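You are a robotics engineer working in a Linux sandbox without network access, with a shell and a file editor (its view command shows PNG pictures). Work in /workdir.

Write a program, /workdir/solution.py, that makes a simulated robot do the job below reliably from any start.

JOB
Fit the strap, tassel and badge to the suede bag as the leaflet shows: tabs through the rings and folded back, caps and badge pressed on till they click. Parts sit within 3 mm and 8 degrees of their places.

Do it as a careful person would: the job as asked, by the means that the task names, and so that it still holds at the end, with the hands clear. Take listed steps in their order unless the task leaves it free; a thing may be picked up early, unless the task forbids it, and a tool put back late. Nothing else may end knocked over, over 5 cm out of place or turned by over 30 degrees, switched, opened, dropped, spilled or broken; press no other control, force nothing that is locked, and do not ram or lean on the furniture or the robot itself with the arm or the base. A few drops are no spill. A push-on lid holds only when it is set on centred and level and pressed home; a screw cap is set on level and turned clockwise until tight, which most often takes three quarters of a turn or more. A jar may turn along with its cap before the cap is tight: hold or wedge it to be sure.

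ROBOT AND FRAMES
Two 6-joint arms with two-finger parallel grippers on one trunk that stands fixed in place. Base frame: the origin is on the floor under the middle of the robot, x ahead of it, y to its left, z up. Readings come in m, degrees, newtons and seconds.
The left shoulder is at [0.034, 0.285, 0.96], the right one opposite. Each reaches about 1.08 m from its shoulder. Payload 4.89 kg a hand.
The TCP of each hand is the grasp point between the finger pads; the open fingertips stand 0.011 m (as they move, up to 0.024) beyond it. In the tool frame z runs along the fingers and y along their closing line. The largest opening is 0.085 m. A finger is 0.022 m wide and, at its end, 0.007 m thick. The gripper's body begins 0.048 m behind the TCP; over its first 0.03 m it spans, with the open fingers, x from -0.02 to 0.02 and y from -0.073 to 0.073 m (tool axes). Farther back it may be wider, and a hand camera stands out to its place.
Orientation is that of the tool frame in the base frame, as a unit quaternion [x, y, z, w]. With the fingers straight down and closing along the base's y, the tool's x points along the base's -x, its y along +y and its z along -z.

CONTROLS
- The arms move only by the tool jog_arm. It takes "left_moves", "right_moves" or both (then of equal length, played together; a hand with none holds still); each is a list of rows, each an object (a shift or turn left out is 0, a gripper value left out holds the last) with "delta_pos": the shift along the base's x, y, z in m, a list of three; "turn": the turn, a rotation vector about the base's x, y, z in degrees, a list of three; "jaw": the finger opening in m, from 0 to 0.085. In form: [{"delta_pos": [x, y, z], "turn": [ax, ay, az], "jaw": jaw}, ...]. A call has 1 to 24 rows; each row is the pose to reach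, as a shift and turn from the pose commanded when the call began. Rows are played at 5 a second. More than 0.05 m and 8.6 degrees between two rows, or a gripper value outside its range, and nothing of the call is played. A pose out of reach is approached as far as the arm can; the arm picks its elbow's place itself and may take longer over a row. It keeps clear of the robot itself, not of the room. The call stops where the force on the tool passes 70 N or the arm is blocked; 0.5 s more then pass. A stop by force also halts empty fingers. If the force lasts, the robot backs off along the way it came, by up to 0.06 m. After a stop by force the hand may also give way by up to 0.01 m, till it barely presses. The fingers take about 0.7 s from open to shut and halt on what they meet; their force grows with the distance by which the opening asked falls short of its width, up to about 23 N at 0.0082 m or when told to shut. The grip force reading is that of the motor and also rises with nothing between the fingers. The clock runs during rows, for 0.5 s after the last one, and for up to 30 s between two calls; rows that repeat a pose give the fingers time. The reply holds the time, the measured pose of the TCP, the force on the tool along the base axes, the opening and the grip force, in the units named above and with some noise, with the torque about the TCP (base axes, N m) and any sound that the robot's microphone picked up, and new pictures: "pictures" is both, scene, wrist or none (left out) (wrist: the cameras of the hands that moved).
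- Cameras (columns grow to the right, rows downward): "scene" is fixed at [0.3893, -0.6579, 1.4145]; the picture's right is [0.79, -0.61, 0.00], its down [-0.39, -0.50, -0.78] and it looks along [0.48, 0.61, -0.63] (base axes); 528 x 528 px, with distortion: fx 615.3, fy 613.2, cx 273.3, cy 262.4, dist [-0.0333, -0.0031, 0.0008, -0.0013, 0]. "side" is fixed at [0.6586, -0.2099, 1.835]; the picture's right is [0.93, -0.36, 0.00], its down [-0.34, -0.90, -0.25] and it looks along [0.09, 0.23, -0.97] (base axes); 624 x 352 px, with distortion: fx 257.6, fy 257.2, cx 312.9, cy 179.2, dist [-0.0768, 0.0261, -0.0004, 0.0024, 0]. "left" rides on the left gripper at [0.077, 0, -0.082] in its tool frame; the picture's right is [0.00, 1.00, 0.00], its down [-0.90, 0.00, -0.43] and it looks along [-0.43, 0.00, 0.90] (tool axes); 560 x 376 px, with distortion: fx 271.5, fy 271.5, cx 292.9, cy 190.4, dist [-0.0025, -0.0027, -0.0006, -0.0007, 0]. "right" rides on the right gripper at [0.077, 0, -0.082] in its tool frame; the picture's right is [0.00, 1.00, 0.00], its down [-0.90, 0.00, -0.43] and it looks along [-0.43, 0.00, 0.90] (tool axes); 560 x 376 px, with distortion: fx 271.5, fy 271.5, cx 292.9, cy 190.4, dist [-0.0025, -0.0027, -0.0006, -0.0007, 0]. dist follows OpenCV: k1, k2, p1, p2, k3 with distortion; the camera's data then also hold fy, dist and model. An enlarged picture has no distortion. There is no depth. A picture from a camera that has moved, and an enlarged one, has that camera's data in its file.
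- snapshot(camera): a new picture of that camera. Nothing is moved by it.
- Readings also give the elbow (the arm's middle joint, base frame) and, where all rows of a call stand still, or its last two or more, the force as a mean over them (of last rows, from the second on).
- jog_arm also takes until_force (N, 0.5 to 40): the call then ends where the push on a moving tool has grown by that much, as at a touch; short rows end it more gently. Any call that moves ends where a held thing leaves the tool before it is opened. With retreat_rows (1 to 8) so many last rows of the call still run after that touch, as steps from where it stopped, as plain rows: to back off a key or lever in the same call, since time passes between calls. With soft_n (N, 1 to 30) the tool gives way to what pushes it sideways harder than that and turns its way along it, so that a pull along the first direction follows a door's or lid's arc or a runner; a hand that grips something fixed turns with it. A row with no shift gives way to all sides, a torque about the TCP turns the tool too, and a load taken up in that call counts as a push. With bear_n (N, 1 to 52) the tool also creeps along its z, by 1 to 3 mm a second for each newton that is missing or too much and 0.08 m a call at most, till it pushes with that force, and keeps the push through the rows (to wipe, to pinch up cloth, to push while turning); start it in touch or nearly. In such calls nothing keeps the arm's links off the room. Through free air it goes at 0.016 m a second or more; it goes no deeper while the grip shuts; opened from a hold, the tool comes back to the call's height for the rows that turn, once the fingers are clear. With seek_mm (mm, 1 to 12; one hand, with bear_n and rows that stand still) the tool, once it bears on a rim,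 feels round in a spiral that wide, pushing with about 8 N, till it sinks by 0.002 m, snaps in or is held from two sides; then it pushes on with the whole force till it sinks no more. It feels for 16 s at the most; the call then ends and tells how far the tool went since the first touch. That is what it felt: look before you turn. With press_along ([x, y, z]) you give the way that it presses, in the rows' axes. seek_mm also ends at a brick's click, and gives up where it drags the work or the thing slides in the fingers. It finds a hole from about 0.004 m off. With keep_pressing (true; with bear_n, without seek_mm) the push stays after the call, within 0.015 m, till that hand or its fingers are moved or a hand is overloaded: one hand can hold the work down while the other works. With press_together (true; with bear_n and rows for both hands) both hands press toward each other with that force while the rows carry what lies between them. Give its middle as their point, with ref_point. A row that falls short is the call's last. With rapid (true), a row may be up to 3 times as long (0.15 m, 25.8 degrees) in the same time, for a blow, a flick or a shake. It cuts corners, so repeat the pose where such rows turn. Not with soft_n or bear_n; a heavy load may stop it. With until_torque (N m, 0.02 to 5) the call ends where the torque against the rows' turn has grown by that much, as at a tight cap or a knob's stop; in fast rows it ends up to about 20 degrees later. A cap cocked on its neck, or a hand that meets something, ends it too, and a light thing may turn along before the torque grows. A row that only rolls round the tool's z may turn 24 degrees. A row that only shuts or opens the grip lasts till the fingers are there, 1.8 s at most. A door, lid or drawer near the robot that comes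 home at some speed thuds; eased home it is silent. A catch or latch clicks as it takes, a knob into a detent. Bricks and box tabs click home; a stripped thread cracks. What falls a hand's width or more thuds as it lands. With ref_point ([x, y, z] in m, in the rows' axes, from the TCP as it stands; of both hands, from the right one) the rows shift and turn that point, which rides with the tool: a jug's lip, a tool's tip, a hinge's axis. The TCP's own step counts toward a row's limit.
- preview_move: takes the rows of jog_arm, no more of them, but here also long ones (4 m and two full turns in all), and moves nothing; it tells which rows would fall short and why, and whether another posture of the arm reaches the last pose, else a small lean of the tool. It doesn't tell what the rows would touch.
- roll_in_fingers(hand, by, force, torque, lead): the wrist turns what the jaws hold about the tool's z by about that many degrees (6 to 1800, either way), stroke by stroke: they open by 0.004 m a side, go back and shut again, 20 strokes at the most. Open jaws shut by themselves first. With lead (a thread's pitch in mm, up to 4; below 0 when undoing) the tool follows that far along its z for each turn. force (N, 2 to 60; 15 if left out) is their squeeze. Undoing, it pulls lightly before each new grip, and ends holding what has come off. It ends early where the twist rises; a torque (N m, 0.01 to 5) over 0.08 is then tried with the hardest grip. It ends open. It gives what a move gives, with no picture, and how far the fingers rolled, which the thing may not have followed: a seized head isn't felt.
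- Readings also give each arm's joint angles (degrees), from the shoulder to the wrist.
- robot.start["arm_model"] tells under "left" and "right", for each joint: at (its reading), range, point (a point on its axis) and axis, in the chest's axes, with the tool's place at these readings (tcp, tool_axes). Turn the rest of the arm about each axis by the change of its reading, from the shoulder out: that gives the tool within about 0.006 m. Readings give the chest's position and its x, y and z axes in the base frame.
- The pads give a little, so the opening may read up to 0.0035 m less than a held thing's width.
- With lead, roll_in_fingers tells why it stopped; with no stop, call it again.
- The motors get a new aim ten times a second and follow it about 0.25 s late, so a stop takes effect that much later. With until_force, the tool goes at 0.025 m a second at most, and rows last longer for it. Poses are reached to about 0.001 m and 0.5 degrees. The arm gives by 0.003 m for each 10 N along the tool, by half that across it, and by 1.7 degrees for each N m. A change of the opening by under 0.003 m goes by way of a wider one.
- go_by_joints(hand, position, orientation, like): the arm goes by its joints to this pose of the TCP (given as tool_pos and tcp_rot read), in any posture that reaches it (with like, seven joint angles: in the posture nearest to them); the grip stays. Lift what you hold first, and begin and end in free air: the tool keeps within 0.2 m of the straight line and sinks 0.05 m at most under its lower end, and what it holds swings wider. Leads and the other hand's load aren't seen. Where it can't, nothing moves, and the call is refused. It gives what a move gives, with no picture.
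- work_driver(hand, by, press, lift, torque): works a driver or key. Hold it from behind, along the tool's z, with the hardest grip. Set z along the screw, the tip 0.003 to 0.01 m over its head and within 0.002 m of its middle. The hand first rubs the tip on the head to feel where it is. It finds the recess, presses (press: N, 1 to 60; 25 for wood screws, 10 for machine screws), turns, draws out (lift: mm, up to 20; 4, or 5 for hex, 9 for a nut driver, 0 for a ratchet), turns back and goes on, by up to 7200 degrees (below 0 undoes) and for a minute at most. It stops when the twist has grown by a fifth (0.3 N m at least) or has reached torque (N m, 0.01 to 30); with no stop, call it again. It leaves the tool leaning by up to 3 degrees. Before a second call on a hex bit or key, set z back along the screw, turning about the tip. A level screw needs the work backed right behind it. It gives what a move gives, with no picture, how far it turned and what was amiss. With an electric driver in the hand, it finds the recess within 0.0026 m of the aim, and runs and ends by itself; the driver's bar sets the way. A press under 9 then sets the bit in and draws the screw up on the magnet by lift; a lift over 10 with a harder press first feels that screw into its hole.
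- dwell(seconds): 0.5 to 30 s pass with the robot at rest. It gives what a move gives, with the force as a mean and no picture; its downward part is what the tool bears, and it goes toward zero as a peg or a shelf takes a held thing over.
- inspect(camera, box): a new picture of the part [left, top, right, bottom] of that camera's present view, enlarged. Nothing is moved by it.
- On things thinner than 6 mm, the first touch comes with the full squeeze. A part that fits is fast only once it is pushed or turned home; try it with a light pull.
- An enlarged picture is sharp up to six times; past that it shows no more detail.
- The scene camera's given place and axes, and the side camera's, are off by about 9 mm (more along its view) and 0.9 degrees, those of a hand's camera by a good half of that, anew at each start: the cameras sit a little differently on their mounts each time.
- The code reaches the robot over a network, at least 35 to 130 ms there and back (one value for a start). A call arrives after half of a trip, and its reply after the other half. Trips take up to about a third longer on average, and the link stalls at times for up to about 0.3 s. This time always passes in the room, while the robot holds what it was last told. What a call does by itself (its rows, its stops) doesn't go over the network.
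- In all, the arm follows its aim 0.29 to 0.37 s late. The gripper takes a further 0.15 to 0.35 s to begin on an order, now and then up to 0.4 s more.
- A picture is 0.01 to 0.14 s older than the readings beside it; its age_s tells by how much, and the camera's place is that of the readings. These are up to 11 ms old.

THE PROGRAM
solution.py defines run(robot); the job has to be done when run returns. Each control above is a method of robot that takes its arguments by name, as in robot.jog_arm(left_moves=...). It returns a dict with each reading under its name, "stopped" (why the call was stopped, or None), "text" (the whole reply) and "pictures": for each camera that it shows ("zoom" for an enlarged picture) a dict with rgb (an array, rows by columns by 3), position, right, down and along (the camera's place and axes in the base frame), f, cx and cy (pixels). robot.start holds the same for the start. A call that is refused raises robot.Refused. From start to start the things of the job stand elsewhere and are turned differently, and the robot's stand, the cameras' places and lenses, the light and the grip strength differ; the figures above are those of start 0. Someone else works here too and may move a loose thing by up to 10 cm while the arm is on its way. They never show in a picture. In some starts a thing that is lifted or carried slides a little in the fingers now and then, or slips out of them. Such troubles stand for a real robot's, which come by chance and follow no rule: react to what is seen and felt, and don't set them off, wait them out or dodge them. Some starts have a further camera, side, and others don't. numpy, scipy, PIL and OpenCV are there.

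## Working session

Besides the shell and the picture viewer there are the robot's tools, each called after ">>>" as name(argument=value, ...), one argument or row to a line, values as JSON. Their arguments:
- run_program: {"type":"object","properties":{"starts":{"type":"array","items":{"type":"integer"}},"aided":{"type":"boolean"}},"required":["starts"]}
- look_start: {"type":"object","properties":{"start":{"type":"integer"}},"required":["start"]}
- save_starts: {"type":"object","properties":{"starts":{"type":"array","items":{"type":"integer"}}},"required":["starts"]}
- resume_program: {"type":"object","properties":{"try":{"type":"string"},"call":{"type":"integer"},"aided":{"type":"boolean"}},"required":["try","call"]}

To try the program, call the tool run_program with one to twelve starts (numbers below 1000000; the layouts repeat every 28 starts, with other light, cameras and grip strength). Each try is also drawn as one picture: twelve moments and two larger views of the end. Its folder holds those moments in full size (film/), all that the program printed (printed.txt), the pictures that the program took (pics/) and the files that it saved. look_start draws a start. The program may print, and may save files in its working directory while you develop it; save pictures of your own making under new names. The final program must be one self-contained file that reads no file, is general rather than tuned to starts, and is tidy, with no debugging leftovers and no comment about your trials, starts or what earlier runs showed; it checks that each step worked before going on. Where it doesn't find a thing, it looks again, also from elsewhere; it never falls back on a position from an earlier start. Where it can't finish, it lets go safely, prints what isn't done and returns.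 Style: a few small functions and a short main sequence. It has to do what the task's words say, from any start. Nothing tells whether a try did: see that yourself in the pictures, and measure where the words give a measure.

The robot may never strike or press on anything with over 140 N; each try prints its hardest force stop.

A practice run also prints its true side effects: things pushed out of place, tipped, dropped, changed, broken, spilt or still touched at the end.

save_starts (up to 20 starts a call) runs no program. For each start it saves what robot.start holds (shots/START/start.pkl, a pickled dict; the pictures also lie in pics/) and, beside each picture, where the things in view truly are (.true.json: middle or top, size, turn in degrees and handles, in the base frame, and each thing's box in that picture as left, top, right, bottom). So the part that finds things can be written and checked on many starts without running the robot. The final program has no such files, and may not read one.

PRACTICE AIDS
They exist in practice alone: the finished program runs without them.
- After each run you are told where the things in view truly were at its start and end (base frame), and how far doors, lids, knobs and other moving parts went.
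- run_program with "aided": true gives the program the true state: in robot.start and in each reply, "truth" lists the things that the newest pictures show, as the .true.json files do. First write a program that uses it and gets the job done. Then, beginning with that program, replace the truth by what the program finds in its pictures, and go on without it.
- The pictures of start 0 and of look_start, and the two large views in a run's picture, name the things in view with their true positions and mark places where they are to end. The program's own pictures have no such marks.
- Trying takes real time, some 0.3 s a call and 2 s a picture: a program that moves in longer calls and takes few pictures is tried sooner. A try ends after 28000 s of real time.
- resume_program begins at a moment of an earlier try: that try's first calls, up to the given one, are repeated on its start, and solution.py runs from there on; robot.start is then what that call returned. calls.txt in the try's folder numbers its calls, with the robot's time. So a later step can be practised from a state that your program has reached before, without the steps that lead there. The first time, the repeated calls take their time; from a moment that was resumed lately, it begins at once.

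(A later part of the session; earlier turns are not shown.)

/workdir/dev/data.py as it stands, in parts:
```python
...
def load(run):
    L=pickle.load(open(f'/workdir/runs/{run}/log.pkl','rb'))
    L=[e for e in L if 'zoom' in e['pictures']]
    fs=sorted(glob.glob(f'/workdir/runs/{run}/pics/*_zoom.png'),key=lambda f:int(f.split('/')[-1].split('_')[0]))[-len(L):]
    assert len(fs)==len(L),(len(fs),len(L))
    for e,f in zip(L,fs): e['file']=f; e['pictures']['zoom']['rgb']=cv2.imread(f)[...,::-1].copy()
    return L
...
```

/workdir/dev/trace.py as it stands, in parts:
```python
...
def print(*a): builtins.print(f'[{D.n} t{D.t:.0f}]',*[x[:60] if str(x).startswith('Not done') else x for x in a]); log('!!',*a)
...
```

>>> run_program(
  starts=[165,166,167,168,169,170,171,172,173,174,175,176],
)

```text
start 165: the program ran to its end; ended at 869 s after 536 calls; force stops 0; side effects: none; picture: runs/041_start165/film.png
truly, at the start (base frame, m): tan suede bag middle [0.739, 0.084, 0.775], turned 92.0 degrees; red tassel middle [0.967, -0.078, 0.747], turned -144.0 degrees; strap ring middle [0.723, 0.386, 0.746], turned 98.0 degrees; strap ring middle [0.803, 0.3, 0.745], turned -90.0 degrees; rivet cap middle [0.941, -0.16, 0.745], turned -23.0 degrees; rivet cap middle [0.974, -0.321, 0.745], turned -90.0 degrees; rivet cap middle [0.669, -0.304, 0.745], turned -107.0 degrees; rivet cap middle [0.824, -0.268, 0.763], turned -171.0 degrees; rivet cap middle [0.971, -0.217, 0.747], turned -85.0 degrees; brass badge middle [0.83, -0.32, 0.761], turned -90.0 degrees; right leather tab middle [0.666, 0.172, 0.831], turned to 0.0 degrees (shut 90.0, open 0.0); middle leather tab middle [0.714, 0.084, 0.821], turned to -0.0 degrees (shut 90.0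, open 0.0); left leather tab middle [0.671, -0.008, 0.831], turned to 0.0 degrees (shut 90.0, open 0.0); rivet board middle [0.818, -0.27, 0.749], turned -90.0 degrees
truly, at the end (base frame, m): tan suede bag middle [0.76, 0.068, 0.775], turned -10.0 degrees; red tassel middle [0.757, 0.057, 0.803], turned 170.0 degrees; strap ring middle [0.688, 0.18, 0.801], turned -10.0 degrees; strap ring middle [0.865, 0.149, 0.801], turned -10.0 degrees; rivet cap middle [0.679, 0.132, 0.81], turned 7.0 degrees; rivet cap middle [0.853, 0.08, 0.81], turned -58.0 degrees; rivet cap middle [0.857, 0.102, 0.81], turned -56.0 degrees; rivet cap middle [0.675, 0.111, 0.81], turned -123.0 degrees; rivet cap middle [0.768, 0.116, 0.81], turned -135.0 degrees; brass badge middle [0.826, 0.015, 0.8], turned -10.0 degrees; left leather tab middle [0.678, 0.126, 0.803], turned to 90.0 degrees (shut 90.0, open 0.0)
truly, parts that move: right leather tab turns from 90 (shut) to 0 (open) degrees: 0 at the start, 0 to 90 on the way, 90 at the end; middle leather tab turns from 90 (shut) to 0 (open) degrees: -0 at the start, -0.1 to 90 on the way, 90 at the end; left leather tab turns from 90 (shut) to 0 (open) degrees: 0 at the start, 0 to 90 on the way, 90 at the end
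Strap, tassel and badge are fitted.

start 166: the program ran to its end; ended at 761 s after 476 calls; force stops 0; side effects: none; picture: runs/041_start166/film.png
truly, at the start (base frame, m): tan suede bag middle [0.734, -0.028, 0.775], turned -92.0 degrees; red tassel middle [0.618, -0.309, 0.752], turned 120.0 degrees; strap ring middle [0.64, 0.421, 0.745], turned 108.0 degrees; strap ring middle [0.695, 0.196, 0.745], turned 0.0 degrees; rivet cap middle [0.794, -0.45, 0.745], turned -149.0 degrees; rivet cap middle [0.901, -0.265, 0.745], turned -10.0 degrees; rivet cap middle [0.692, -0.399, 0.754], turned 82.0 degrees; rivet cap middle [0.888, -0.092, 0.745], turned -31.0 degrees; rivet cap middle [0.858, -0.404, 0.754], turned -180.0 degrees; brass badge middle [0.78, -0.37, 0.761], turned -90.0 degrees; left leather tab middle [0.807, 0.06, 0.831], turned to 0.0 degrees (shut 90.0, open 0.0); middle leather tab middle [0.759, -0.029, 0.821], turned to -0.0 degrees (shut 90.0, open 0.0); looped shoulder strap middle [0.616, 0.345, 0.749], its own corners [[0.621, 0.427, 0.745], [0.683, 0.212, 0.746], [0.707, 0.212, 0.746], [0.629, 0.405, 0.745]], 86% lying open; rivet board middle [0.768, -0.32, 0.749], turned -90.0 degrees; right leather tab middle [0.802, -0.12, 0.831], turned to 0.0 degrees (shut 90.0, open 0.0)
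truly, at the end (base frame, m): tan suede bag middle [0.732, -0.033, 0.775], turned -1.0 degrees; red tassel middle [0.733, -0.044, 0.803], turned 179.0 degrees; strap ring middle [0.642, 0.066, 0.801], turned -1.0 degrees; strap ring middle [0.824, 0.063, 0.801], turned -1.0 degrees; rivet cap middle [0.823, -0.006, 0.81], turned -98.0 degrees; rivet cap middle [0.733, 0.016, 0.81], turned 12.0 degrees; rivet cap middle [0.823, 0.016, 0.81], turned 131.0 degrees; rivet cap middle [0.643, 0.018, 0.81], turned -1.0 degrees; rivet cap middle [0.643, -0.004, 0.81], turned -163.0 degrees; brass badge middle [0.807, -0.075, 0.8], turned -1.0 degrees
truly, parts that move: left leather tab turns from 90 (shut) to 0 (open) degrees: 0 at the start, 0 to 90 on the way, 90 at the end; middle leather tab turns from 90 (shut) to 0 (open) degrees: -0 at the start, -0.3 to 90 on the way, 90 at the end; right leather tab turns from 90 (shut) to 0 (open) degrees: 0 at the start, 0 to 90 on the way, 90 at the end
Strap, tassel and badge are fitted.

start 167: the program ran to its end; ended at 765 s after 467 calls; force stops 0; side effects: none; picture: runs/041_start167/film.png
truly, at the start (base frame, m): tan suede bag middle [0.74, -0.111, 0.775], turned -94.0 degrees; red tassel middle [0.653, -0.39, 0.756], turned -66.0 degrees; strap ring middle [0.709, 0.267, 0.745], turned -84.0 degrees; strap ring middle [0.714, 0.161, 0.745], turned -100.0 degrees; rivet cap middle [0.853, -0.388, 0.745], turned -86.0 degrees; rivet cap middle [0.915, -0.303, 0.745], turned 159.0 degrees; rivet cap middle [0.91, -0.428, 0.745], turned 2.0 degrees; rivet cap middle [0.703, -0.496, 0.754], turned 0.0 degrees; rivet cap middle [0.828, -0.546, 0.747], turned 162.0 degrees; brass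 badge middle [0.729, -0.455, 0.761], turned -96.0 degrees; rivet board middle [0.722, -0.404, 0.749], turned -96.0 degrees; left leather tab middle [0.816, -0.025, 0.831], turned to 0.0 degrees (shut 90.0, open 0.0); middle leather tab middle [0.765, -0.112, 0.821], turned to -0.0 degrees (shut 90.0, open 0.0); right leather tab middle [0.805, -0.205, 0.831], turned to 0.0 degrees (shut 90.0, open 0.0)
truly, at the end (base frame, m): tan suede bag middle [0.743, -0.036, 0.775], turned 0.0 degrees; red tassel middle [0.743, -0.047, 0.803], turned 180.0 degrees; strap ring middle [0.654, 0.062, 0.801], turned 4.0 degrees; strap ring middle [0.833, 0.061, 0.801], turned -2.0 degrees; rivet cap middle [0.744, 0.013, 0.81], turned -26.0 degrees; rivet cap middle [0.834, 0.013, 0.81], turned -150.0 degrees; rivet cap middle [0.834, -0.009, 0.81], turned 70.0 degrees; rivet cap middle [0.654, 0.014, 0.81], turned 42.0 degrees; rivet cap middle [0.654, -0.008, 0.81], turned 170.0 degrees; brass badge middle [0.818, -0.077, 0.8], turned 0.0 degrees; rivet board middle [0.722, -0.404, 0.749], turned -96.0 degrees
truly, parts that move: left leather tab turns from 90 (shut) to 0 (open) degrees: 0 at the start, 0 to 90 on the way, 90 at the end; middle leather tab turns from 90 (shut) to 0 (open) degrees: -0 at the start, -0.5 to 90 on the way, 90 at the end; right leather tab turns from 90 (shut) to 0 (open) degrees: 0 at the start, 0 to 90 on the way, 90 at the end
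Strap, tassel and badge are fitted.

start 168: the program ran to its end; ended at 757 s after 459 calls; force stops 0; side effects: none; picture: runs/041_start168/film.png
truly, at the start (base frame, m): tan suede bag middle [0.793, 0.036, 0.775], turned -171.0 degrees; red tassel middle [0.925, -0.384, 0.752], turned -135.0 degrees; strap ring middle [0.783, 0.494, 0.745], turned 6.0 degrees; strap ring middle [0.791, 0.277, 0.745], turned -19.0 degrees; rivet cap middle [0.724, -0.269, 0.754], turned 6.0 degrees; rivet cap middle [0.772, -0.401, 0.745], turned -120.0 degrees; rivet cap middle [0.95, -0.2, 0.747], turned -92.0 degrees; rivet cap middle [0.947, -0.297, 0.745], turned -61.0 degrees; rivet cap middle [0.695, -0.124, 0.747], turned -175.0 degrees; brass badge middle [0.832, -0.307, 0.761], turned -91.0 degrees; right leather tab middle [0.715, -0.047, 0.831], turned to 0.0 degrees (shut 90.0, open 0.0); rivet board middle [0.82, -0.257, 0.749], turned -91.0 degrees; middle leather tab middle [0.797, 0.012, 0.821], turned to -0.0 degrees (shut 90.0, open 0.0); left leather tab middle [0.893, -0.019, 0.831], turned to 0.0 degrees (shut 90.0, open 0.0)
truly, at the end (base frame, m): tan suede bag middle [0.748, 0.053, 0.775], turned 1.0 degrees; red tassel middle [0.748, 0.041, 0.803], turned -180.0 degrees; strap ring middle [0.658, 0.149, 0.801], turned 4.0 degrees; strap ring middle [0.838, 0.151, 0.801], turned 0.0 degrees; rivet cap middle [0.838, 0.081, 0.81], turned 59.0 degrees; rivet cap middle [0.838, 0.103, 0.81], turned -72.0 degrees; rivet cap middle [0.658, 0.079, 0.81], turned -54.0 degrees; rivet cap middle [0.748, 0.101, 0.81], turned -25.0 degrees; rivet cap middle [0.658, 0.101, 0.81], turned -61.0 degrees; brass badge middle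 [0.824, 0.012, 0.8], turned 0.0 degrees; looped shoulder strap middle [0.745, 0.281, 0.769], its own corners [[0.669, 0.166, 0.8], [0.826, 0.167, 0.8], [0.85, 0.167, 0.8], [0.645, 0.164, 0.8]], 97% lying open
truly, parts that move: right leather tab turns from 90 (shut) to 0 (open) degrees: 0 at the start, 0 to 90 on the way, 90 at the end; middle leather tab turns from 90 (shut) to 0 (open) degrees: -0 at the start, -0.1 to 90 on the way, 90 at the end; left leather tab turns from 90 (shut) to 0 (open) degrees: 0 at the start, 0 to 90 on the way, 90 at the end
Strap, tassel and badge are fitted.

start 169: the program ran to its end; ended at 863 s after 516 calls; force stops 0; side effects: none; picture: runs/041_start169/film.png
truly, at the start (base frame, m): tan suede bag middle [0.767, 0.021, 0.775], turned -81.0 degrees; red tassel middle [0.626, -0.216, 0.751], turned 21.0 degrees; strap ring middle [0.677, 0.345, 0.745], turned -179.0 degrees; strap ring middle [0.763, 0.272, 0.745], turned -153.0 degrees; rivet cap middle [0.698, -0.246, 0.754], turned -86.0 degrees; rivet cap middle [0.907, -0.324, 0.745], turned 97.0 degrees; rivet cap middle [0.891, -0.215, 0.747], turned 163.0 degrees; rivet cap middle [0.725, -0.418, 0.754], turned -171.0 degrees; rivet cap middle [0.814, -0.251, 0.754], turned -20.0 degrees; brass badge middle [0.78, -0.37, 0.761], turned -90.0 degrees; left leather tab middle [0.824, 0.12, 0.831], turned to -0.0 degrees (shut 90.0, open 0.0); middle leather tab middle [0.791, 0.024, 0.821], turned to 0.0 degrees (shut 90.0, open 0.0); looped shoulder strap middle [0.761, 0.226, 0.757], its own corners [[0.665, 0.329, 0.745], [0.781, 0.264, 0.746], [0.76, 0.253, 0.746], [0.689, 0.329, 0.745]], 75% lying open; right leather tab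 middle [0.85, -0.058, 0.831], turned to -0.0 degrees (shut 90.0, open 0.0); rivet board middle [0.768, -0.32, 0.749], turned -90.0 degrees
truly, at the end (base frame, m): tan suede bag middle [0.766, -0.009, 0.775], turned 0.0 degrees; red tassel middle [0.765, -0.021, 0.803], turned -180.0 degrees; strap ring middle [0.676, 0.088, 0.801], turned 3.0 degrees; strap ring middle [0.856, 0.087, 0.801], turned -1.0 degrees; rivet cap middle [0.856, 0.041, 0.81], turned -53.0 degrees; rivet cap middle [0.676, 0.019, 0.81], turned 2.0 degrees; rivet cap middle [0.766, 0.04, 0.81], turned 158.0 degrees; rivet cap middle [0.856, 0.019, 0.81], turned -162.0 degrees; rivet cap middle [0.676, 0.041, 0.81], turned 28.0 degrees; brass badge middle [0.841, -0.05, 0.8], turned 0.0 degrees
truly, parts that move: left leather tab turns from 90 (shut) to 0 (open) degrees: -0 at the start, -0 to 90 on the way, 89.9 at the end; middle leather tab turns from 90 (shut) to 0 (open) degrees: 0 at the start, -0.2 to 90 on the way, 90 at the end; right leather tab turns from 90 (shut) to 0 (open) degrees: -0 at the start, -0 to 90 on the way, 90 at the end
Strap, tassel and badge are fitted.

start 170: the program ran to its end; ended at 832 s after 518 calls; force stops 0; side effects: none; picture: runs/041_start170/film.png
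truly, at the start (base frame, m): tan suede bag middle [0.747, -0.043, 0.775], turned -100.0 degrees; red tassel middle [0.668, -0.437, 0.756], turned 49.0 degrees; strap ring middle [0.698, 0.322, 0.745], turned 19.0 degrees; strap ring middle [0.793, 0.219, 0.745], turned -5.0 degrees; rivet cap middle [0.733, -0.246, 0.745], turned -85.0 degrees; rivet cap middle [0.797, -0.361, 0.754], turned 49.0 degrees; rivet cap middle [0.826, -0.246, 0.745], turned 40.0 degrees; rivet cap middle [0.783, -0.456, 0.754], turned 107.0 degrees; rivet cap middle [0.778, -0.51, 0.754], turned 15.0 degrees; brass badge middle [0.739, -0.459, 0.761], turned -106.0 degrees; left leather tab middle [0.832, 0.034, 0.831], turned to 0.0 degrees (shut 90.0, open 0.0); middle leather tab middle [0.771, -0.047, 0.821], turned to -0.0 degrees (shut 90.0, open 0.0)
truly, at the end (base frame, m): tan suede bag middle [0.746, -0.038, 0.775], turned 0.0 degrees; red tassel middle [0.745, -0.049, 0.803], turned -180.0 degrees; strap ring middle [0.655, 0.06, 0.801], turned 1.0 degrees; strap ring middle [0.836, 0.06, 0.801], turned 0.0 degrees; rivet cap middle [0.656, -0.01, 0.81], turned -7.0 degrees; rivet cap middle [0.656, 0.012, 0.81], turned 112.0 degrees; rivet cap middle [0.836, -0.01, 0.81], turned 98.0 degrees; rivet cap middle [0.746, 0.011, 0.81], turned -101.0 degrees; rivet cap middle [0.836, 0.012, 0.81], turned 51.0 degrees; brass badge middle [0.821, -0.079, 0.8], turned 0.0 degrees
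truly, parts that move: left leather tab turns from 90 (shut) to 0 (open) degrees: 0 at the start, 0 to 90 on the way, 90 at the end; middle leather tab turns from 90 (shut) to 0 (open) degrees: -0 at the start, -0.5 to 90 on the way, 90 at the end; right leather tab turns from 90 (shut) to 0 (open) degrees: 0 at the start, 0 to 90 on the way, 90 at the end
Strap, tassel and badge are fitted.

start 171: the program ran to its end; ended at 948 s after 565 calls; force stops 0; side effects: none; picture: runs/041_start171/film.png
truly, at the start (base frame, m): tan suede bag middle [0.796, 0.072, 0.775], turned -180.0 degrees; red tassel middle [0.678, -0.215, 0.756], turned -65.0 degrees; strap ring middle [0.618, 0.411, 0.745], turned -66.0 degrees; strap ring middle [0.593, 0.197, 0.745], turned -4.0 degrees; rivet cap middle [0.917, -0.115, 0.745], turned 73.0 degrees; rivet cap middle [0.843, -0.383, 0.745], turned -112.0 degrees; rivet cap middle [0.889, -0.155, 0.747], turned 94.0 degrees; rivet cap middle [0.892, -0.393, 0.745], turned -174.0 degrees; rivet cap middle [0.858, -0.246, 0.754], turned 8.0 degrees; brass badge middle [0.773, -0.265, 0.761], turned -77.0 degrees; rivet board middle [0.75, -0.219, 0.749], turned -77.0 degrees; right leather tab middle [0.707, 0.001, 0.831], turned to 0.0 degrees (shut 90.0, open 0.0); middle leather tab middle [0.797, 0.047, 0.821], turned to -0.0 degrees (shut 90.0, open 0.0); left leather tab middle [0.887, 0.001, 0.831], turned to 0.0 degrees (shut 90.0, open 0.0); looped shoulder strap middle [0.681, 0.373, 0.751], its own corners [[0.637, 0.406, 0.745], [0.582, 0.214, 0.745], [0.606, 0.212, 0.746], [0.628, 0.428, 0.745]], 81% lying open
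truly, at the end (base frame, m): tan suede bag middle [0.761, 0.041, 0.775], turned 1.0 degrees; red tassel middle [0.76, 0.029, 0.803], turned -179.0 degrees; strap ring middle [0.669, 0.136, 0.801], turned 1.0 degrees; strap ring middle [0.849, 0.138, 0.801], turned -1.0 degrees; rivet cap middle [0.85, 0.092, 0.81], turned 84.0 degrees; rivet cap middle [0.67, 0.089, 0.81], turned -51.0 degrees; rivet cap middle [0.85, 0.07, 0.81], turned 97.0 degrees; rivet cap middle [0.67, 0.067, 0.81], turned -108.0 degrees; rivet cap middle [0.76, 0.089, 0.81], turned 30.0 degrees; brass badge middle [0.836, 0.0, 0.8], turned 1.0 degrees; looped shoulder strap middle [0.757, 0.269, 0.77], its own corners [[0.68, 0.153, 0.8], [0.837, 0.154, 0.8], [0.861, 0.154, 0.8], [0.656, 0.152, 0.8]], 95% lying open
truly, parts that move: right leather tab turns from 90 (shut) to 0 (open) degrees: 0 at the start, 0 to 90 on the way, 89.9 at the end; middle leather tab turns from 90 (shut) to 0 (open) degrees: -0 at the start, -0.5 to 90 on the way, 90 at the end; left leather tab turns from 90 (shut) to 0 (open) degrees: 0 at the start, 0 to 90 on the way, 90 at the end
Strap, tassel and badge are fitted.

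start 172: the program ran to its end; ended at 893 s after 522 calls; force stops 0; side effects: none; picture: runs/041_start172/film.png
truly, at the start (base frame, m): tan suede bag middle [0.774, 0.112, 0.775], turned 1.0 degrees; red tassel middle [0.747, -0.113, 0.747], turned -133.0 degrees; strap ring middle [0.811, 0.607, 0.745], turned 141.0 degrees; strap ring middle [0.663, 0.403, 0.756], turned 120.0 degrees; rivet cap middle [0.997, -0.236, 0.745], turned -175.0 degrees; rivet cap middle [0.925, -0.173, 0.745], turned 19.0 degrees; rivet cap middle [0.961, -0.252, 0.745], turned 80.0 degrees; rivet cap middle [0.911, -0.059, 0.745], turned 171.0 degrees; brass badge middle [0.805, -0.318, 0.761], turned -91.0 degrees; left leather tab middle [0.683, 0.181, 0.831], turned to 0.0 degrees (shut 90.0, open 0.0); middle leather tab middle [0.773, 0.136, 0.821], turned to -0.0 degrees (shut 90.0, open 0.0); rivet board middle [0.794, -0.268, 0.749], turned -91.0 degrees; right leather tab middle [0.863, 0.184, 0.831], turned to 0.0 degrees (shut 90.0, open 0.0); looped shoulder strap middle [0.767, 0.452, 0.754], its own corners [[0.792, 0.602, 0.745], [0.67, 0.416, 0.743], [0.668, 0.42, 0.766], [0.811, 0.587, 0.746]], 67% lying open
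truly, at the end (base frame, m): tan suede bag middle [0.758, 0.076, 0.775], turned -9.0 degrees; red tassel middle [0.755, 0.065, 0.803], turned 171.0 degrees; strap ring middle [0.685, 0.187, 0.801], turned -10.0 degrees; strap ring middle [0.863, 0.156, 0.801], turned -11.0 degrees; rivet cap middle [0.678, 0.14, 0.81], turned -148.0 degrees; rivet cap middle [0.766, 0.124, 0.81], turned 65.0 degrees; rivet cap middle [0.855, 0.11, 0.81], turned 109.0 degrees; rivet cap middle [0.674, 0.118, 0.81], turned -143.0 degrees; rivet cap middle [0.852, 0.089, 0.81], turned -165.0 degrees; brass badge middle [0.826, 0.023, 0.8], turned -9.0 degrees; left leather tab middle [0.677, 0.133, 0.803], turned to 90.0 degrees (shut 90.0, open 0.0)
truly, parts that move: left leather tab turns from 90 (shut) to 0 (open) degrees: 0 at the start, 0 to 90 on the way, 90 at the end; middle leather tab turns from 90 (shut) to 0 (open) degrees: -0 at the start, -0.5 to 90 on the way, 90 at the end; right leather tab turns from 90 (shut) to 0 (open) degrees: 0 at the start, 0 to 90 on the way, 89.9 at the end
Strap, tassel and badge are fitted.

start 173: the program ran to its end; ended at 790 s after 489 calls; force stops 0; side effects: none; picture: runs/041_start173/film.png
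truly, at the start (base frame, m): tan suede bag middle [0.859, 0.032, 0.775], turned -16.0 degrees; red tassel middle [0.976, -0.292, 0.747], turned 63.0 degrees; strap ring middle [0.629, 0.322, 0.745], turned -33.0 degrees; strap ring middle [0.682, 0.239, 0.745], turned -67.0 degrees; rivet cap middle [0.836, -0.398, 0.754], turned -47.0 degrees; rivet cap middle [0.608, -0.167, 0.745], turned -147.0 degrees; rivet cap middle [0.741, -0.436, 0.745], turned 59.0 degrees; rivet cap middle [0.741, -0.174, 0.747], turned 179.0 degrees; rivet cap middle [0.801, -0.35, 0.754], turned -5.0 degrees; brass badge middle [0.758, -0.356, 0.761], turned -95.0 degrees; left leather tab middle [0.791, 0.124, 0.831], turned to 0.0 degrees (shut 90.0, open 0.0); middle leather tab middle [0.866, 0.056, 0.821], turned to -0.0 degrees (shut 90.0, open 0.0); rivet board middle [0.751, -0.305, 0.749], turned -95.0 degrees; looped shoulder strap middle [0.757, 0.364, 0.75], its own corners [[0.648, 0.329, 0.745], [0.692, 0.256, 0.745], [0.701, 0.234, 0.745], [0.627, 0.342, 0.745]], 90% lying open
truly, at the end (base frame, m): tan suede bag middle [0.739, 0.084, 0.775], turned 1.0 degrees; red tassel middle [0.739, 0.072, 0.803], turned -178.0 degrees; strap ring middle [0.647, 0.18, 0.801], turned 4.0 degrees; strap ring middle [0.828, 0.181, 0.801], turned -2.0 degrees; rivet cap middle [0.829, 0.112, 0.81], turned -123.0 degrees; rivet cap middle [0.829, 0.134, 0.81], turned -120.0 degrees; rivet cap middle [0.739, 0.133, 0.81], turned -143.0 degrees; rivet cap middle [0.649, 0.111, 0.81], turned 96.0 degrees; brass badge middle [0.815, 0.043, 0.8], turned 1.0 degrees; looped shoulder strap middle [0.738, 0.31, 0.769], its own corners [[0.658, 0.196, 0.8], [0.816, 0.198, 0.8], [0.84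, 0.197, 0.8], [0.634, 0.195, 0.8]], 98% lying open; left leather tab middle [0.649, 0.126, 0.803], turned to 89.9 degrees (shut 90.0, open 0.0)
truly, parts that move: left leather tab turns from 90 (shut) to 0 (open) degrees: 0 at the start, 0 to 90 on the way, 89.9 at the end; middle leather tab turns from 90 (shut) to 0 (open) degrees: -0 at the start, -0.4 to 90 on the way, 90 at the end; right leather tab turns from 90 (shut) to 0 (open) degrees: 0 at the start, 0 to 90 on the way, 89.9 at the end
Strap, tassel and badge are fitted.

start 174: the program ran to its end; ended at 767 s after 455 calls; force stops 0; side effects: none; picture: runs/041_start174/film.png
truly, at the start (base frame, m): tan suede bag middle [0.866, -0.186, 0.775], turned -64.0 degrees; red tassel middle [0.724, -0.584, 0.756], turned 59.0 degrees; strap ring middle [0.83, 0.244, 0.745], turned -102.0 degrees; strap ring middle [0.713, 0.077, 0.745], turned 74.0 degrees; rivet cap middle [0.745, -0.467, 0.754], turned 71.0 degrees; rivet cap middle [0.807, -0.44, 0.754], turned -160.0 degrees; rivet cap middle [0.856, -0.383, 0.747], turned -166.0 degrees; rivet cap middle [0.924, -0.55, 0.745], turned 152.0 degrees; rivet cap middle [0.597, -0.319, 0.745], turned -115.0 degrees; brass badge middle [0.811, -0.581, 0.761], turned -77.0 degrees; rivet board middle [0.788, -0.535, 0.749], turned -77.0 degrees; looped shoulder strap middle [0.745, 0.192, 0.757], its own corners [[0.843, 0.229, 0.745], [0.695, 0.07, 0.745], [0.701, 0.093, 0.745], [0.848, 0.253, 0.745]], 99% lying open; middle leather tab middle [0.888, -0.175, 0.821], turned to -0.0 degrees (shut 90.0, open 0.0); right leather tab middle [0.969, -0.235, 0.831], turned to 0.0 degrees (shut 90.0, open 0.0); left leather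 tab middle [0.889, -0.074, 0.831], turned to 0.0 degrees (shut 90.0, open 0.0)
truly, at the end (base frame, m): tan suede bag middle [0.728, -0.093, 0.775], turned 0.0 degrees; red tassel middle [0.728, -0.105, 0.803], turned 180.0 degrees; strap ring middle [0.639, 0.004, 0.801], turned 0.0 degrees; strap ring middle [0.82, 0.004, 0.801], turned -1.0 degrees; rivet cap middle [0.639, -0.065, 0.81], turned 157.0 degrees; rivet cap middle [0.819, -0.044, 0.81], turned -124.0 degrees; rivet cap middle [0.729, -0.045, 0.81], turned -127.0 degrees; rivet cap middle [0.639, -0.043, 0.81], turned -167.0 degrees; rivet cap middle [0.819, -0.066, 0.81], turned -51.0 degrees; brass badge middle [0.803, -0.135, 0.8], turned -1.0 degrees
truly, parts that move: middle leather tab turns from 90 (shut) to 0 (open) degrees: -0 at the start, -0.2 to 90 on the way, 90 at the end; right leather tab turns from 90 (shut) to 0 (open) degrees: 0 at the start, 0 to 90 on the way, 90 at the end; left leather tab turns from 90 (shut) to 0 (open) degrees: 0 at the start, 0 to 90 on the way, 90 at the end
Strap, tassel and badge are fitted.

start 175: the program ran to its end; ended at 868 s after 498 calls; force stops 0; side effects: none; picture: runs/041_start175/film.png
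truly, at the start (base frame, m): tan suede bag middle [0.9, -0.088, 0.775], turned 94.0 degrees; red tassel middle [0.671, -0.134, 0.747], turned -161.0 degrees; strap ring middle [0.686, 0.378, 0.745], turned 9.0 degrees; strap ring middle [0.764, 0.318, 0.745], turned 122.0 degrees; rivet cap middle [0.744, -0.247, 0.745], turned -30.0 degrees; rivet cap middle [0.97, -0.278, 0.745], turned 150.0 degrees; rivet cap middle [0.745, -0.145, 0.745], turned 176.0 degrees; rivet cap middle [0.998, -0.4, 0.745], turned 59.0 degrees; rivet cap middle [0.851, -0.369, 0.754], turned 97.0 degrees; brass badge middle [0.798, -0.465, 0.761], turned -99.0 degrees; looped shoulder strap middle [0.643, 0.303, 0.766], its own corners [[0.695, 0.395, 0.745], [0.757, 0.3, 0.745], [0.744, 0.32, 0.745], [0.672, 0.392, 0.745]], 100% lying open; left leather tab middle [0.837, -0.183, 0.831], turned to 0.0 degrees (shut 90.0, open 0.0); rivet board middle [0.795, -0.414, 0.749], turned -99.0 degrees; right leather tab middle [0.823, -0.003, 0.831], turned to 0.0 degrees (shut 90.0, open 0.0); middle leather tab middle [0.876, -0.089, 0.821], turned to -0.0 degrees (shut 90.0, open 0.0)
truly, at the end (base frame, m): tan suede bag middle [0.777, 0.05, 0.775], turned -10.0 degrees; red tassel middle [0.775, 0.038, 0.803], turned 170.0 degrees; strap ring middle [0.705, 0.16, 0.801], turned -9.0 degrees; strap ring middle [0.883, 0.13, 0.801], turned -13.0 degrees; rivet cap middle [0.874, 0.083, 0.81], turned -7.0 degrees; rivet cap middle [0.697, 0.114, 0.81], turned 179.0 degrees; rivet cap middle [0.786, 0.098, 0.81], turned -167.0 degrees; rivet cap middle [0.871, 0.061, 0.81], turned 124.0 degrees; rivet cap middle [0.693, 0.092, 0.81], turned 168.0 degrees; brass badge middle [0.844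, -0.004, 0.8], turned -11.0 degrees
truly, parts that move: left leather tab turns from 90 (shut) to 0 (open) degrees: 0 at the start, 0 to 90 on the way, 90 at the end; right leather tab turns from 90 (shut) to 0 (open) degrees: 0 at the start, 0 to 90 on the way, 90 at the end; middle leather tab turns from 90 (shut) to 0 (open) degrees: -0 at the start, -0.1 to 90 on the way, 90 at the end
Strap, tassel and badge are fitted.

start 176: the program ran to its end; ended at 780 s after 509 calls; force stops 0; side effects: none; picture: runs/041_start176/film.png
truly, at the start (base frame, m): tan suede bag middle [0.851, 0.073, 0.775], turned 178.0 degrees; red tassel middle [0.652, -0.214, 0.756], turned 108.0 degrees; strap ring middle [0.75, 0.505, 0.745], turned 159.0 degrees; strap ring middle [0.661, 0.3, 0.745], turned -166.0 degrees; rivet cap middle [0.894, -0.103, 0.745], turned -77.0 degrees; rivet cap middle [0.923, -0.151, 0.745], turned -171.0 degrees; rivet cap middle [0.852, -0.171, 0.754], turned 109.0 degrees; rivet cap middle [0.881, -0.357, 0.745], turned -46.0 degrees; rivet cap middle [0.695, -0.285, 0.754], turned -67.0 degrees; brass badge middle [0.756, -0.234, 0.761], turned -82.0 degrees; looped shoulder strap middle [0.691, 0.293, 0.76], its own corners [[0.733, 0.494, 0.745], [0.677, 0.288, 0.746], [0.653, 0.282, 0.746], [0.755, 0.485, 0.745]], 79% lying open; right leather tab middle [0.758, 0.006, 0.831], turned to -0.0 degrees (shut 90.0, open 0.0); rivet board middle [0.737, -0.186, 0.749], turned -82.0 degrees; middle leather tab middle [0.85, 0.049, 0.821], turned to 0.0 degrees (shut 90.0, open 0.0)
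truly, at the end (base frame, m): tan suede bag middle [0.749, 0.058, 0.775], turned 1.0 degrees; red tassel middle [0.749, 0.046, 0.803], turned -179.0 degrees; strap ring middle [0.656, 0.154, 0.801], turned 3.0 degrees; strap ring middle [0.839, 0.156, 0.801], turned -1.0 degrees; rivet cap middle [0.658, 0.084, 0.81], turned 22.0 degrees; rivet cap middle [0.838, 0.109, 0.81], turned -149.0 degrees; rivet cap middle [0.748, 0.106, 0.81], turned 127.0 degrees; rivet cap middle [0.658, 0.106, 0.81], turned 14.0 degrees; rivet cap middle [0.838, 0.087, 0.81], turned -82.0 degrees; brass badge middle [0.824, 0.018, 0.8], turned 0.0 degrees; looped shoulder strap middle [0.742, 0.285, 0.769], its own corners [[0.668, 0.17, 0.8], [0.827, 0.172, 0.8], [0.851, 0.172, 0.8], [0.644, 0.169, 0.8]], 92% lying open
truly, parts that move: right leather tab turns from 90 (shut) to 0 (open) degrees: -0 at the start, -0 to 90 on the way, 90 at the end; middle leather tab turns from 90 (shut) to 0 (open) degrees: 0 at the start, -0.8 to 90 on the way, 90 at the end; left leather tab turns from 90 (shut) to 0 (open) degrees: -0 at the start, -0 to 90 on the way, 90 at the end
Strap, tassel and badge are fitted.
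```

View /workdir/runs/041_start173/film.png

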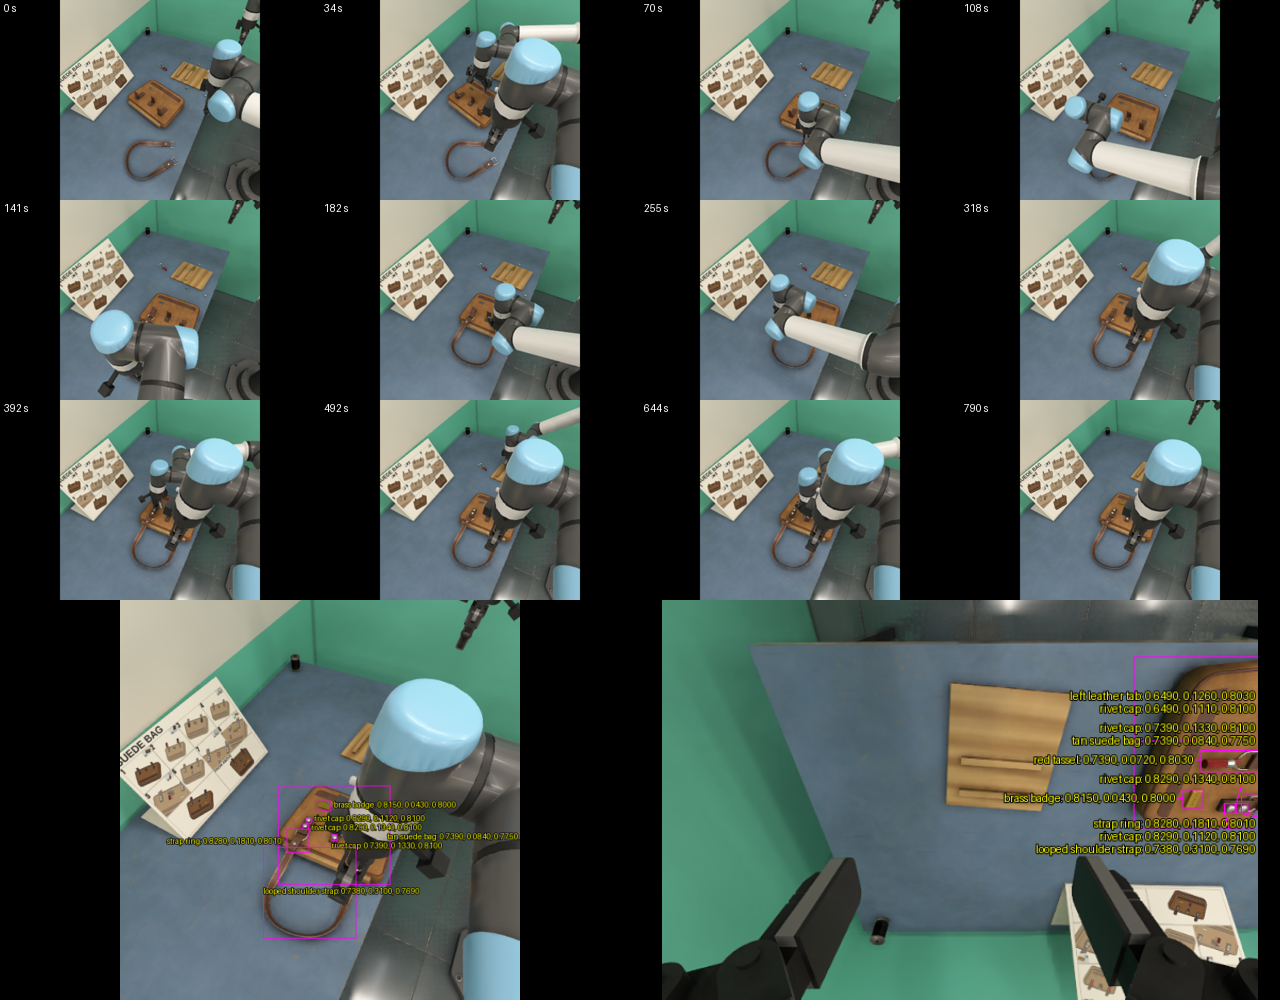

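```bash
cd /workdir && for d in runs/041_start*; do echo "== $d"; cat $d/printed.txt | head -20; done; ls runs/041_start173 runs/041_start173/film; ls runs/041_start173/pics | tail -20; tail -30 runs/041_start173/calls.txt | cut -c1-200
```

```text
== runs/041_start165
Strap, tassel and badge are fitted.
== runs/041_start166
Strap, tassel and badge are fitted.
== runs/041_start167
Strap, tassel and badge are fitted.
== runs/041_start168
Strap, tassel and badge are fitted.
== runs/041_start169
Strap, tassel and badge are fitted.
== runs/041_start170
Strap, tassel and badge are fitted.
== runs/041_start171
Strap, tassel and badge are fitted.
== runs/041_start172
Strap, tassel and badge are fitted.
== runs/041_start173
Strap, tassel and badge are fitted.
== runs/041_start174
Strap, tassel and badge are fitted.
== runs/041_start175
Strap, tassel and badge are fitted.
== runs/041_start176
Strap, tassel and badge are fitted.
runs/041_start173:
calls.txt
film
film.png
pics
printed.txt
solution.py

runs/041_start173/film:
00_0s.png
01_34s.png
02_70s.png
03_108s.png
04_141s.png
05_182s.png
06_255s.png
07_318s.png
08_392s.png
09_492s.png
10_644s.png
11_790s.png
486_zoom.json
486_zoom.png
487_zoom.json
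487_zoom.png
495_zoom.json
495_zoom.png
498_zoom.json
498_zoom.png
500_zoom.json
500_zoom.png
512_zoom.json
512_zoom.png
514_zoom.json
514_zoom.png
516_zoom.json
516_zoom.png
530_zoom.json
530_zoom.png
532_zoom.json
532_zoom.png
460 751.1 s jog_arm
461 752.2 s jog_arm
462 753.4 s jog_arm
463 754.7 s jog_arm
464 756.0 s jog_arm
465 758.4 s jog_arm
466 758.5 s inspect
467 761.0 s jog_arm
468 761.1 s inspect
469 762.9 s jog_arm
470 763.0 s inspect
471 764.8 s jog_arm
472 765.9 s jog_arm
473 767.2 s jog_arm
474 768.4 s jog_arm
475 769.5 s jog_arm
476 770.7 s jog_arm
477 772.2 s jog_arm
478 773.3 s jog_arm
479 774.5 s jog_arm
480 775.6 s jog_arm
481 777.1 s jog_arm
482 778.5 s jog_arm
483 780.8 s jog_arm
484 780.9 s inspect
485 783.5 s jog_arm
486 783.6 s inspect
487 785.5 s jog_arm
488 786.8 s jog_arm
489 790.1 s jog_arm
```

```bash
cd /workdir/dev && cat near.py | head -40; python3 near.py 041_start173 "(0.649,0.133,0.81)" 300 | tail -20; cat pics.py | head -30
```

```text
import sys,glob,json,numpy as np
run=sys.argv[1]; p=np.array(eval(sys.argv[2])); 
for f in sorted(glob.glob(f'/workdir/runs/{run}/pics/*_zoom.json')):
    c=json.load(open(f)); d=p-c['position']; z=d@c['along']
    if z>0 and c['f']/z>float(sys.argv[3]) and abs(d@c['right'])<0.02 and abs(d@c['down'])<0.02: print(f.split('/')[-1][:3],end=' ')
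300 301 312 313 351 352 import sys
from PIL import Image, ImageDraw
run=sys.argv[1]; cols=int(sys.argv[2]); w=int(sys.argv[3]); ids=sys.argv[4:]
import glob
ims=[]
for i in ids:
    r=run
    if ':' in i: r,i=i.split(':')
    f=glob.glob(f'/workdir/runs/{r}/pics/{int(i):03d}_*.png')[0]
    im=Image.open(f).convert('RGB'); im=im.resize((w,int(w*im.height/im.width)))
    ImageDraw.Draw(im).text((3,3),f'{r[-3:]}:{i}',fill=(255,255,0)); ims.append(im)
h=max(i.height for i in ims)
M=Image.new('RGB',(cols*w,h*((len(ims)+cols-1)//cols)))
for k,im in enumerate(ims): M.paste(im,((k%cols)*w,(k//cols)*h))
M.save('/workdir/v/a.png'); print(M.size)
```

```bash
cd /workdir/dev && python3 - <<'E'
import glob,json,numpy as np
from PIL import Image
p=np.array((0.649,0.133,0.81))
for f in sorted(glob.glob('/workdir/runs/041_start173/pics/*.json')):
    c=json.load(open(f))
    if 'position' not in c: continue
    d=p-c['position']; z=d@c['along']
    if z<=0: continue
    u=c['cx']+c['f']*(d@c['right'])/z; v=c['cy']+c['f']*(d@c['down'])/z
    w,h=Image.open(f[:-4]+'png').size
    n=f.split('/')[-1]
    if 0<u<w and 0<v<h and int(n[:3])>295: print(n,round(u),round(v),round(c['f']/z))
E
```

```text
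300_zoom.json 291 225 1873
301_zoom.json 303 158 8667
312_zoom.json 281 213 2095
313_zoom.json 290 169 6894
338_zoom.json 288 258 1747
339_zoom.json 284 299 8186
351_zoom.json 281 255 1981
352_zoom.json 289 299 6554
380_zoom.json 119 44 1921
390_zoom.json 52 67 2670
392_zoom.json 52 63 2688
397_zoom.json 52 62 2670
438_zoom.json 453 238 1826
450_zoom.json 99 210 2138
495_zoom.json 50 61 2682
512_zoom.json 284 109 2528
530_zoom.json 285 109 2525
```

```bash
cd /workdir/dev && python3 pics.py 041_start173 2 560 313 352 512 530
```

```text
(1120, 750)
```

View /workdir/v/a.png

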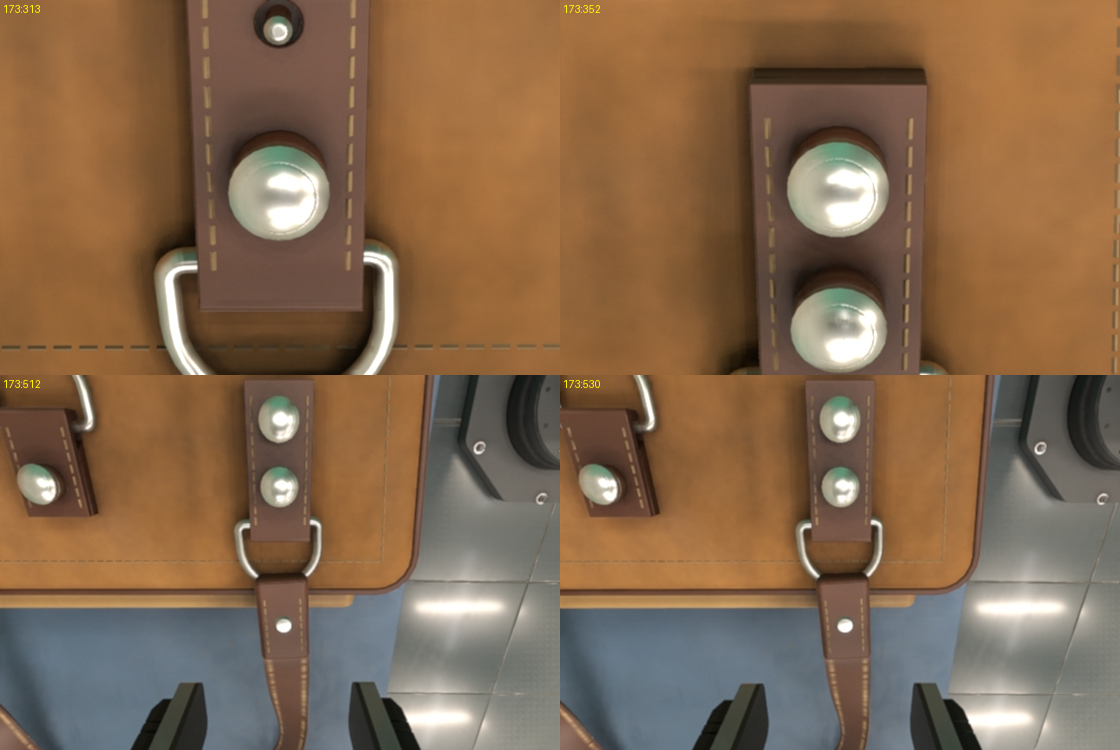

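```bash
cd /workdir && python3 - <<'E'
import numpy as np
# bag, tassel, ring, ring, badge: x, y, yaw
D={165:[(.76,.068,-10),(.757,.057,170),(.688,.18,-10),(.865,.149,-10),(.826,.015,-10)],
166:[(.732,-.033,-1),(.733,-.044,179),(.642,.066,-1),(.824,.063,-1),(.807,-.075,-1)],
167:[(.743,-.036,0),(.743,-.047,180),(.654,.062,4),(.833,.061,-2),(.818,-.077,0)],
168:[(.748,.053,1),(.748,.041,-180),(.658,.149,4),(.838,.151,0),(.824,.012,0)],
169:[(.766,-.009,0),(.765,-.021,-180),(.676,.088,3),(.856,.087,-1),(.841,-.05,0)],
170:[(.746,-.038,0),(.745,-.049,-180),(.655,.06,1),(.836,.06,0),(.821,-.079,0)],
171:[(.761,.041,1),(.76,.029,-179),(.669,.136,1),(.849,.138,-1),(.836,0,1)],
172:[(.758,.076,-9),(.755,.065,171),(.685,.187,-10),(.863,.156,-11),(.826,.023,-9)],
173:[(.739,.084,1),(.739,.072,-178),(.647,.18,4),(.828,.181,-2),(.815,.043,1)],
174:[(.728,-.093,0),(.728,-.105,180),(.639,.004,0),(.82,.004,-1),(.803,-.135,-1)],
175:[(.777,.05,-10),(.775,.038,170),(.705,.16,-9),(.883,.13,-13),(.844,-.004,-11)],
176:[(.749,.058,1),(.749,.046,-179),(.656,.154,3),(.839,.156,-1),(.824,.018,0)]}
G=[(0,-.012,180),(-.09,.0962,0),(.09,.0962,0),(.0749,-.0419,0)]
for s,(b,*P) in D.items():
    a=np.radians(b[2]); R=np.array([[np.cos(a),np.sin(a)],[-np.sin(a),np.cos(a)]])
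    print(s,' '.join('%.1fmm/%d°'%(1e3*np.linalg.norm(R@(np.array(p[:2])-b[:2])-g[:2]),abs((p[2]-b[2]-g[2]+180)%360-180)) for p,g in zip(P,G)))
E
cmp solution.py runs/041_start176/solution.py && cmp solution.py runs/040_start153/solution.py && echo same; for d in runs/040_start*; do echo "== $d"; cat $d/printed.txt; done
```

```text
165 1.2mm/0° 1.6mm/0° 1.9mm/0° 1.4mm/0°
166 1.6mm/0° 2.1mm/0° 1.4mm/0° 1.5mm/0°
167 1.0mm/0° 2.1mm/4° 0.8mm/2° 0.9mm/0°
168 0.2mm/1° 2.2mm/3° 1.7mm/1° 0.6mm/1°
169 1.0mm/0° 0.8mm/3° 0.2mm/1° 0.9mm/0°
170 1.4mm/0° 2.1mm/1° 1.8mm/0° 0.9mm/0°
171 1.2mm/0° 0.5mm/0° 0.8mm/2° 0.7mm/0°
172 1.4mm/0° 2.1mm/1° 1.4mm/2° 0.6mm/0°
173 0.2mm/1° 1.4mm/3° 1.0mm/3° 0.6mm/0°
174 0.0mm/0° 1.3mm/0° 2.2mm/1° 0.1mm/1°
175 0.2mm/0° 0.4mm/1° 1.1mm/3° 0.6mm/1°
176 0.2mm/0° 1.9mm/2° 1.7mm/2° 0.9mm/1°
same
== runs/040_start153
hang the strap: the strap ring did not pass from hand to hand
press on the badge: the badge slipped out of the fingers
Strap, tassel and badge are fitted.
== runs/040_start154
Strap, tassel and badge are fitted.
== runs/040_start155
Strap, tassel and badge are fitted.
== runs/040_start156
press on cap 2 of the left-hand tab: the cap did not click
Strap, tassel and badge are fitted.
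== runs/040_start157
Strap, tassel and badge are fitted.
== runs/040_start158
press on the badge: the badge slipped out of the fingers
Strap, tassel and badge are fitted.
== runs/040_start159
Strap, tassel and badge are fitted.
== runs/040_start160
hang the strap: the strap ring is no longer where it was
hang the strap: the strap ring does not sit well in the fingers
hang the strap: the strap ring slipped out of the fingers
Strap, tassel and badge are fitted.
== runs/040_start161
press on cap 1 of the left-hand tab: the cap is no longer where it was
press on the cap of the middle tab: the cap is no longer where it was
Strap, tassel and badge are fitted.
== runs/040_start162
hang the tassel: the tassel slipped out of the fingers
Strap, tassel and badge are fitted.
== runs/040_start163
lay out the bag: the cap is no longer where it was
Strap, tassel and badge are fitted.
== runs/040_start164
Strap, tassel and badge are fitted.
```

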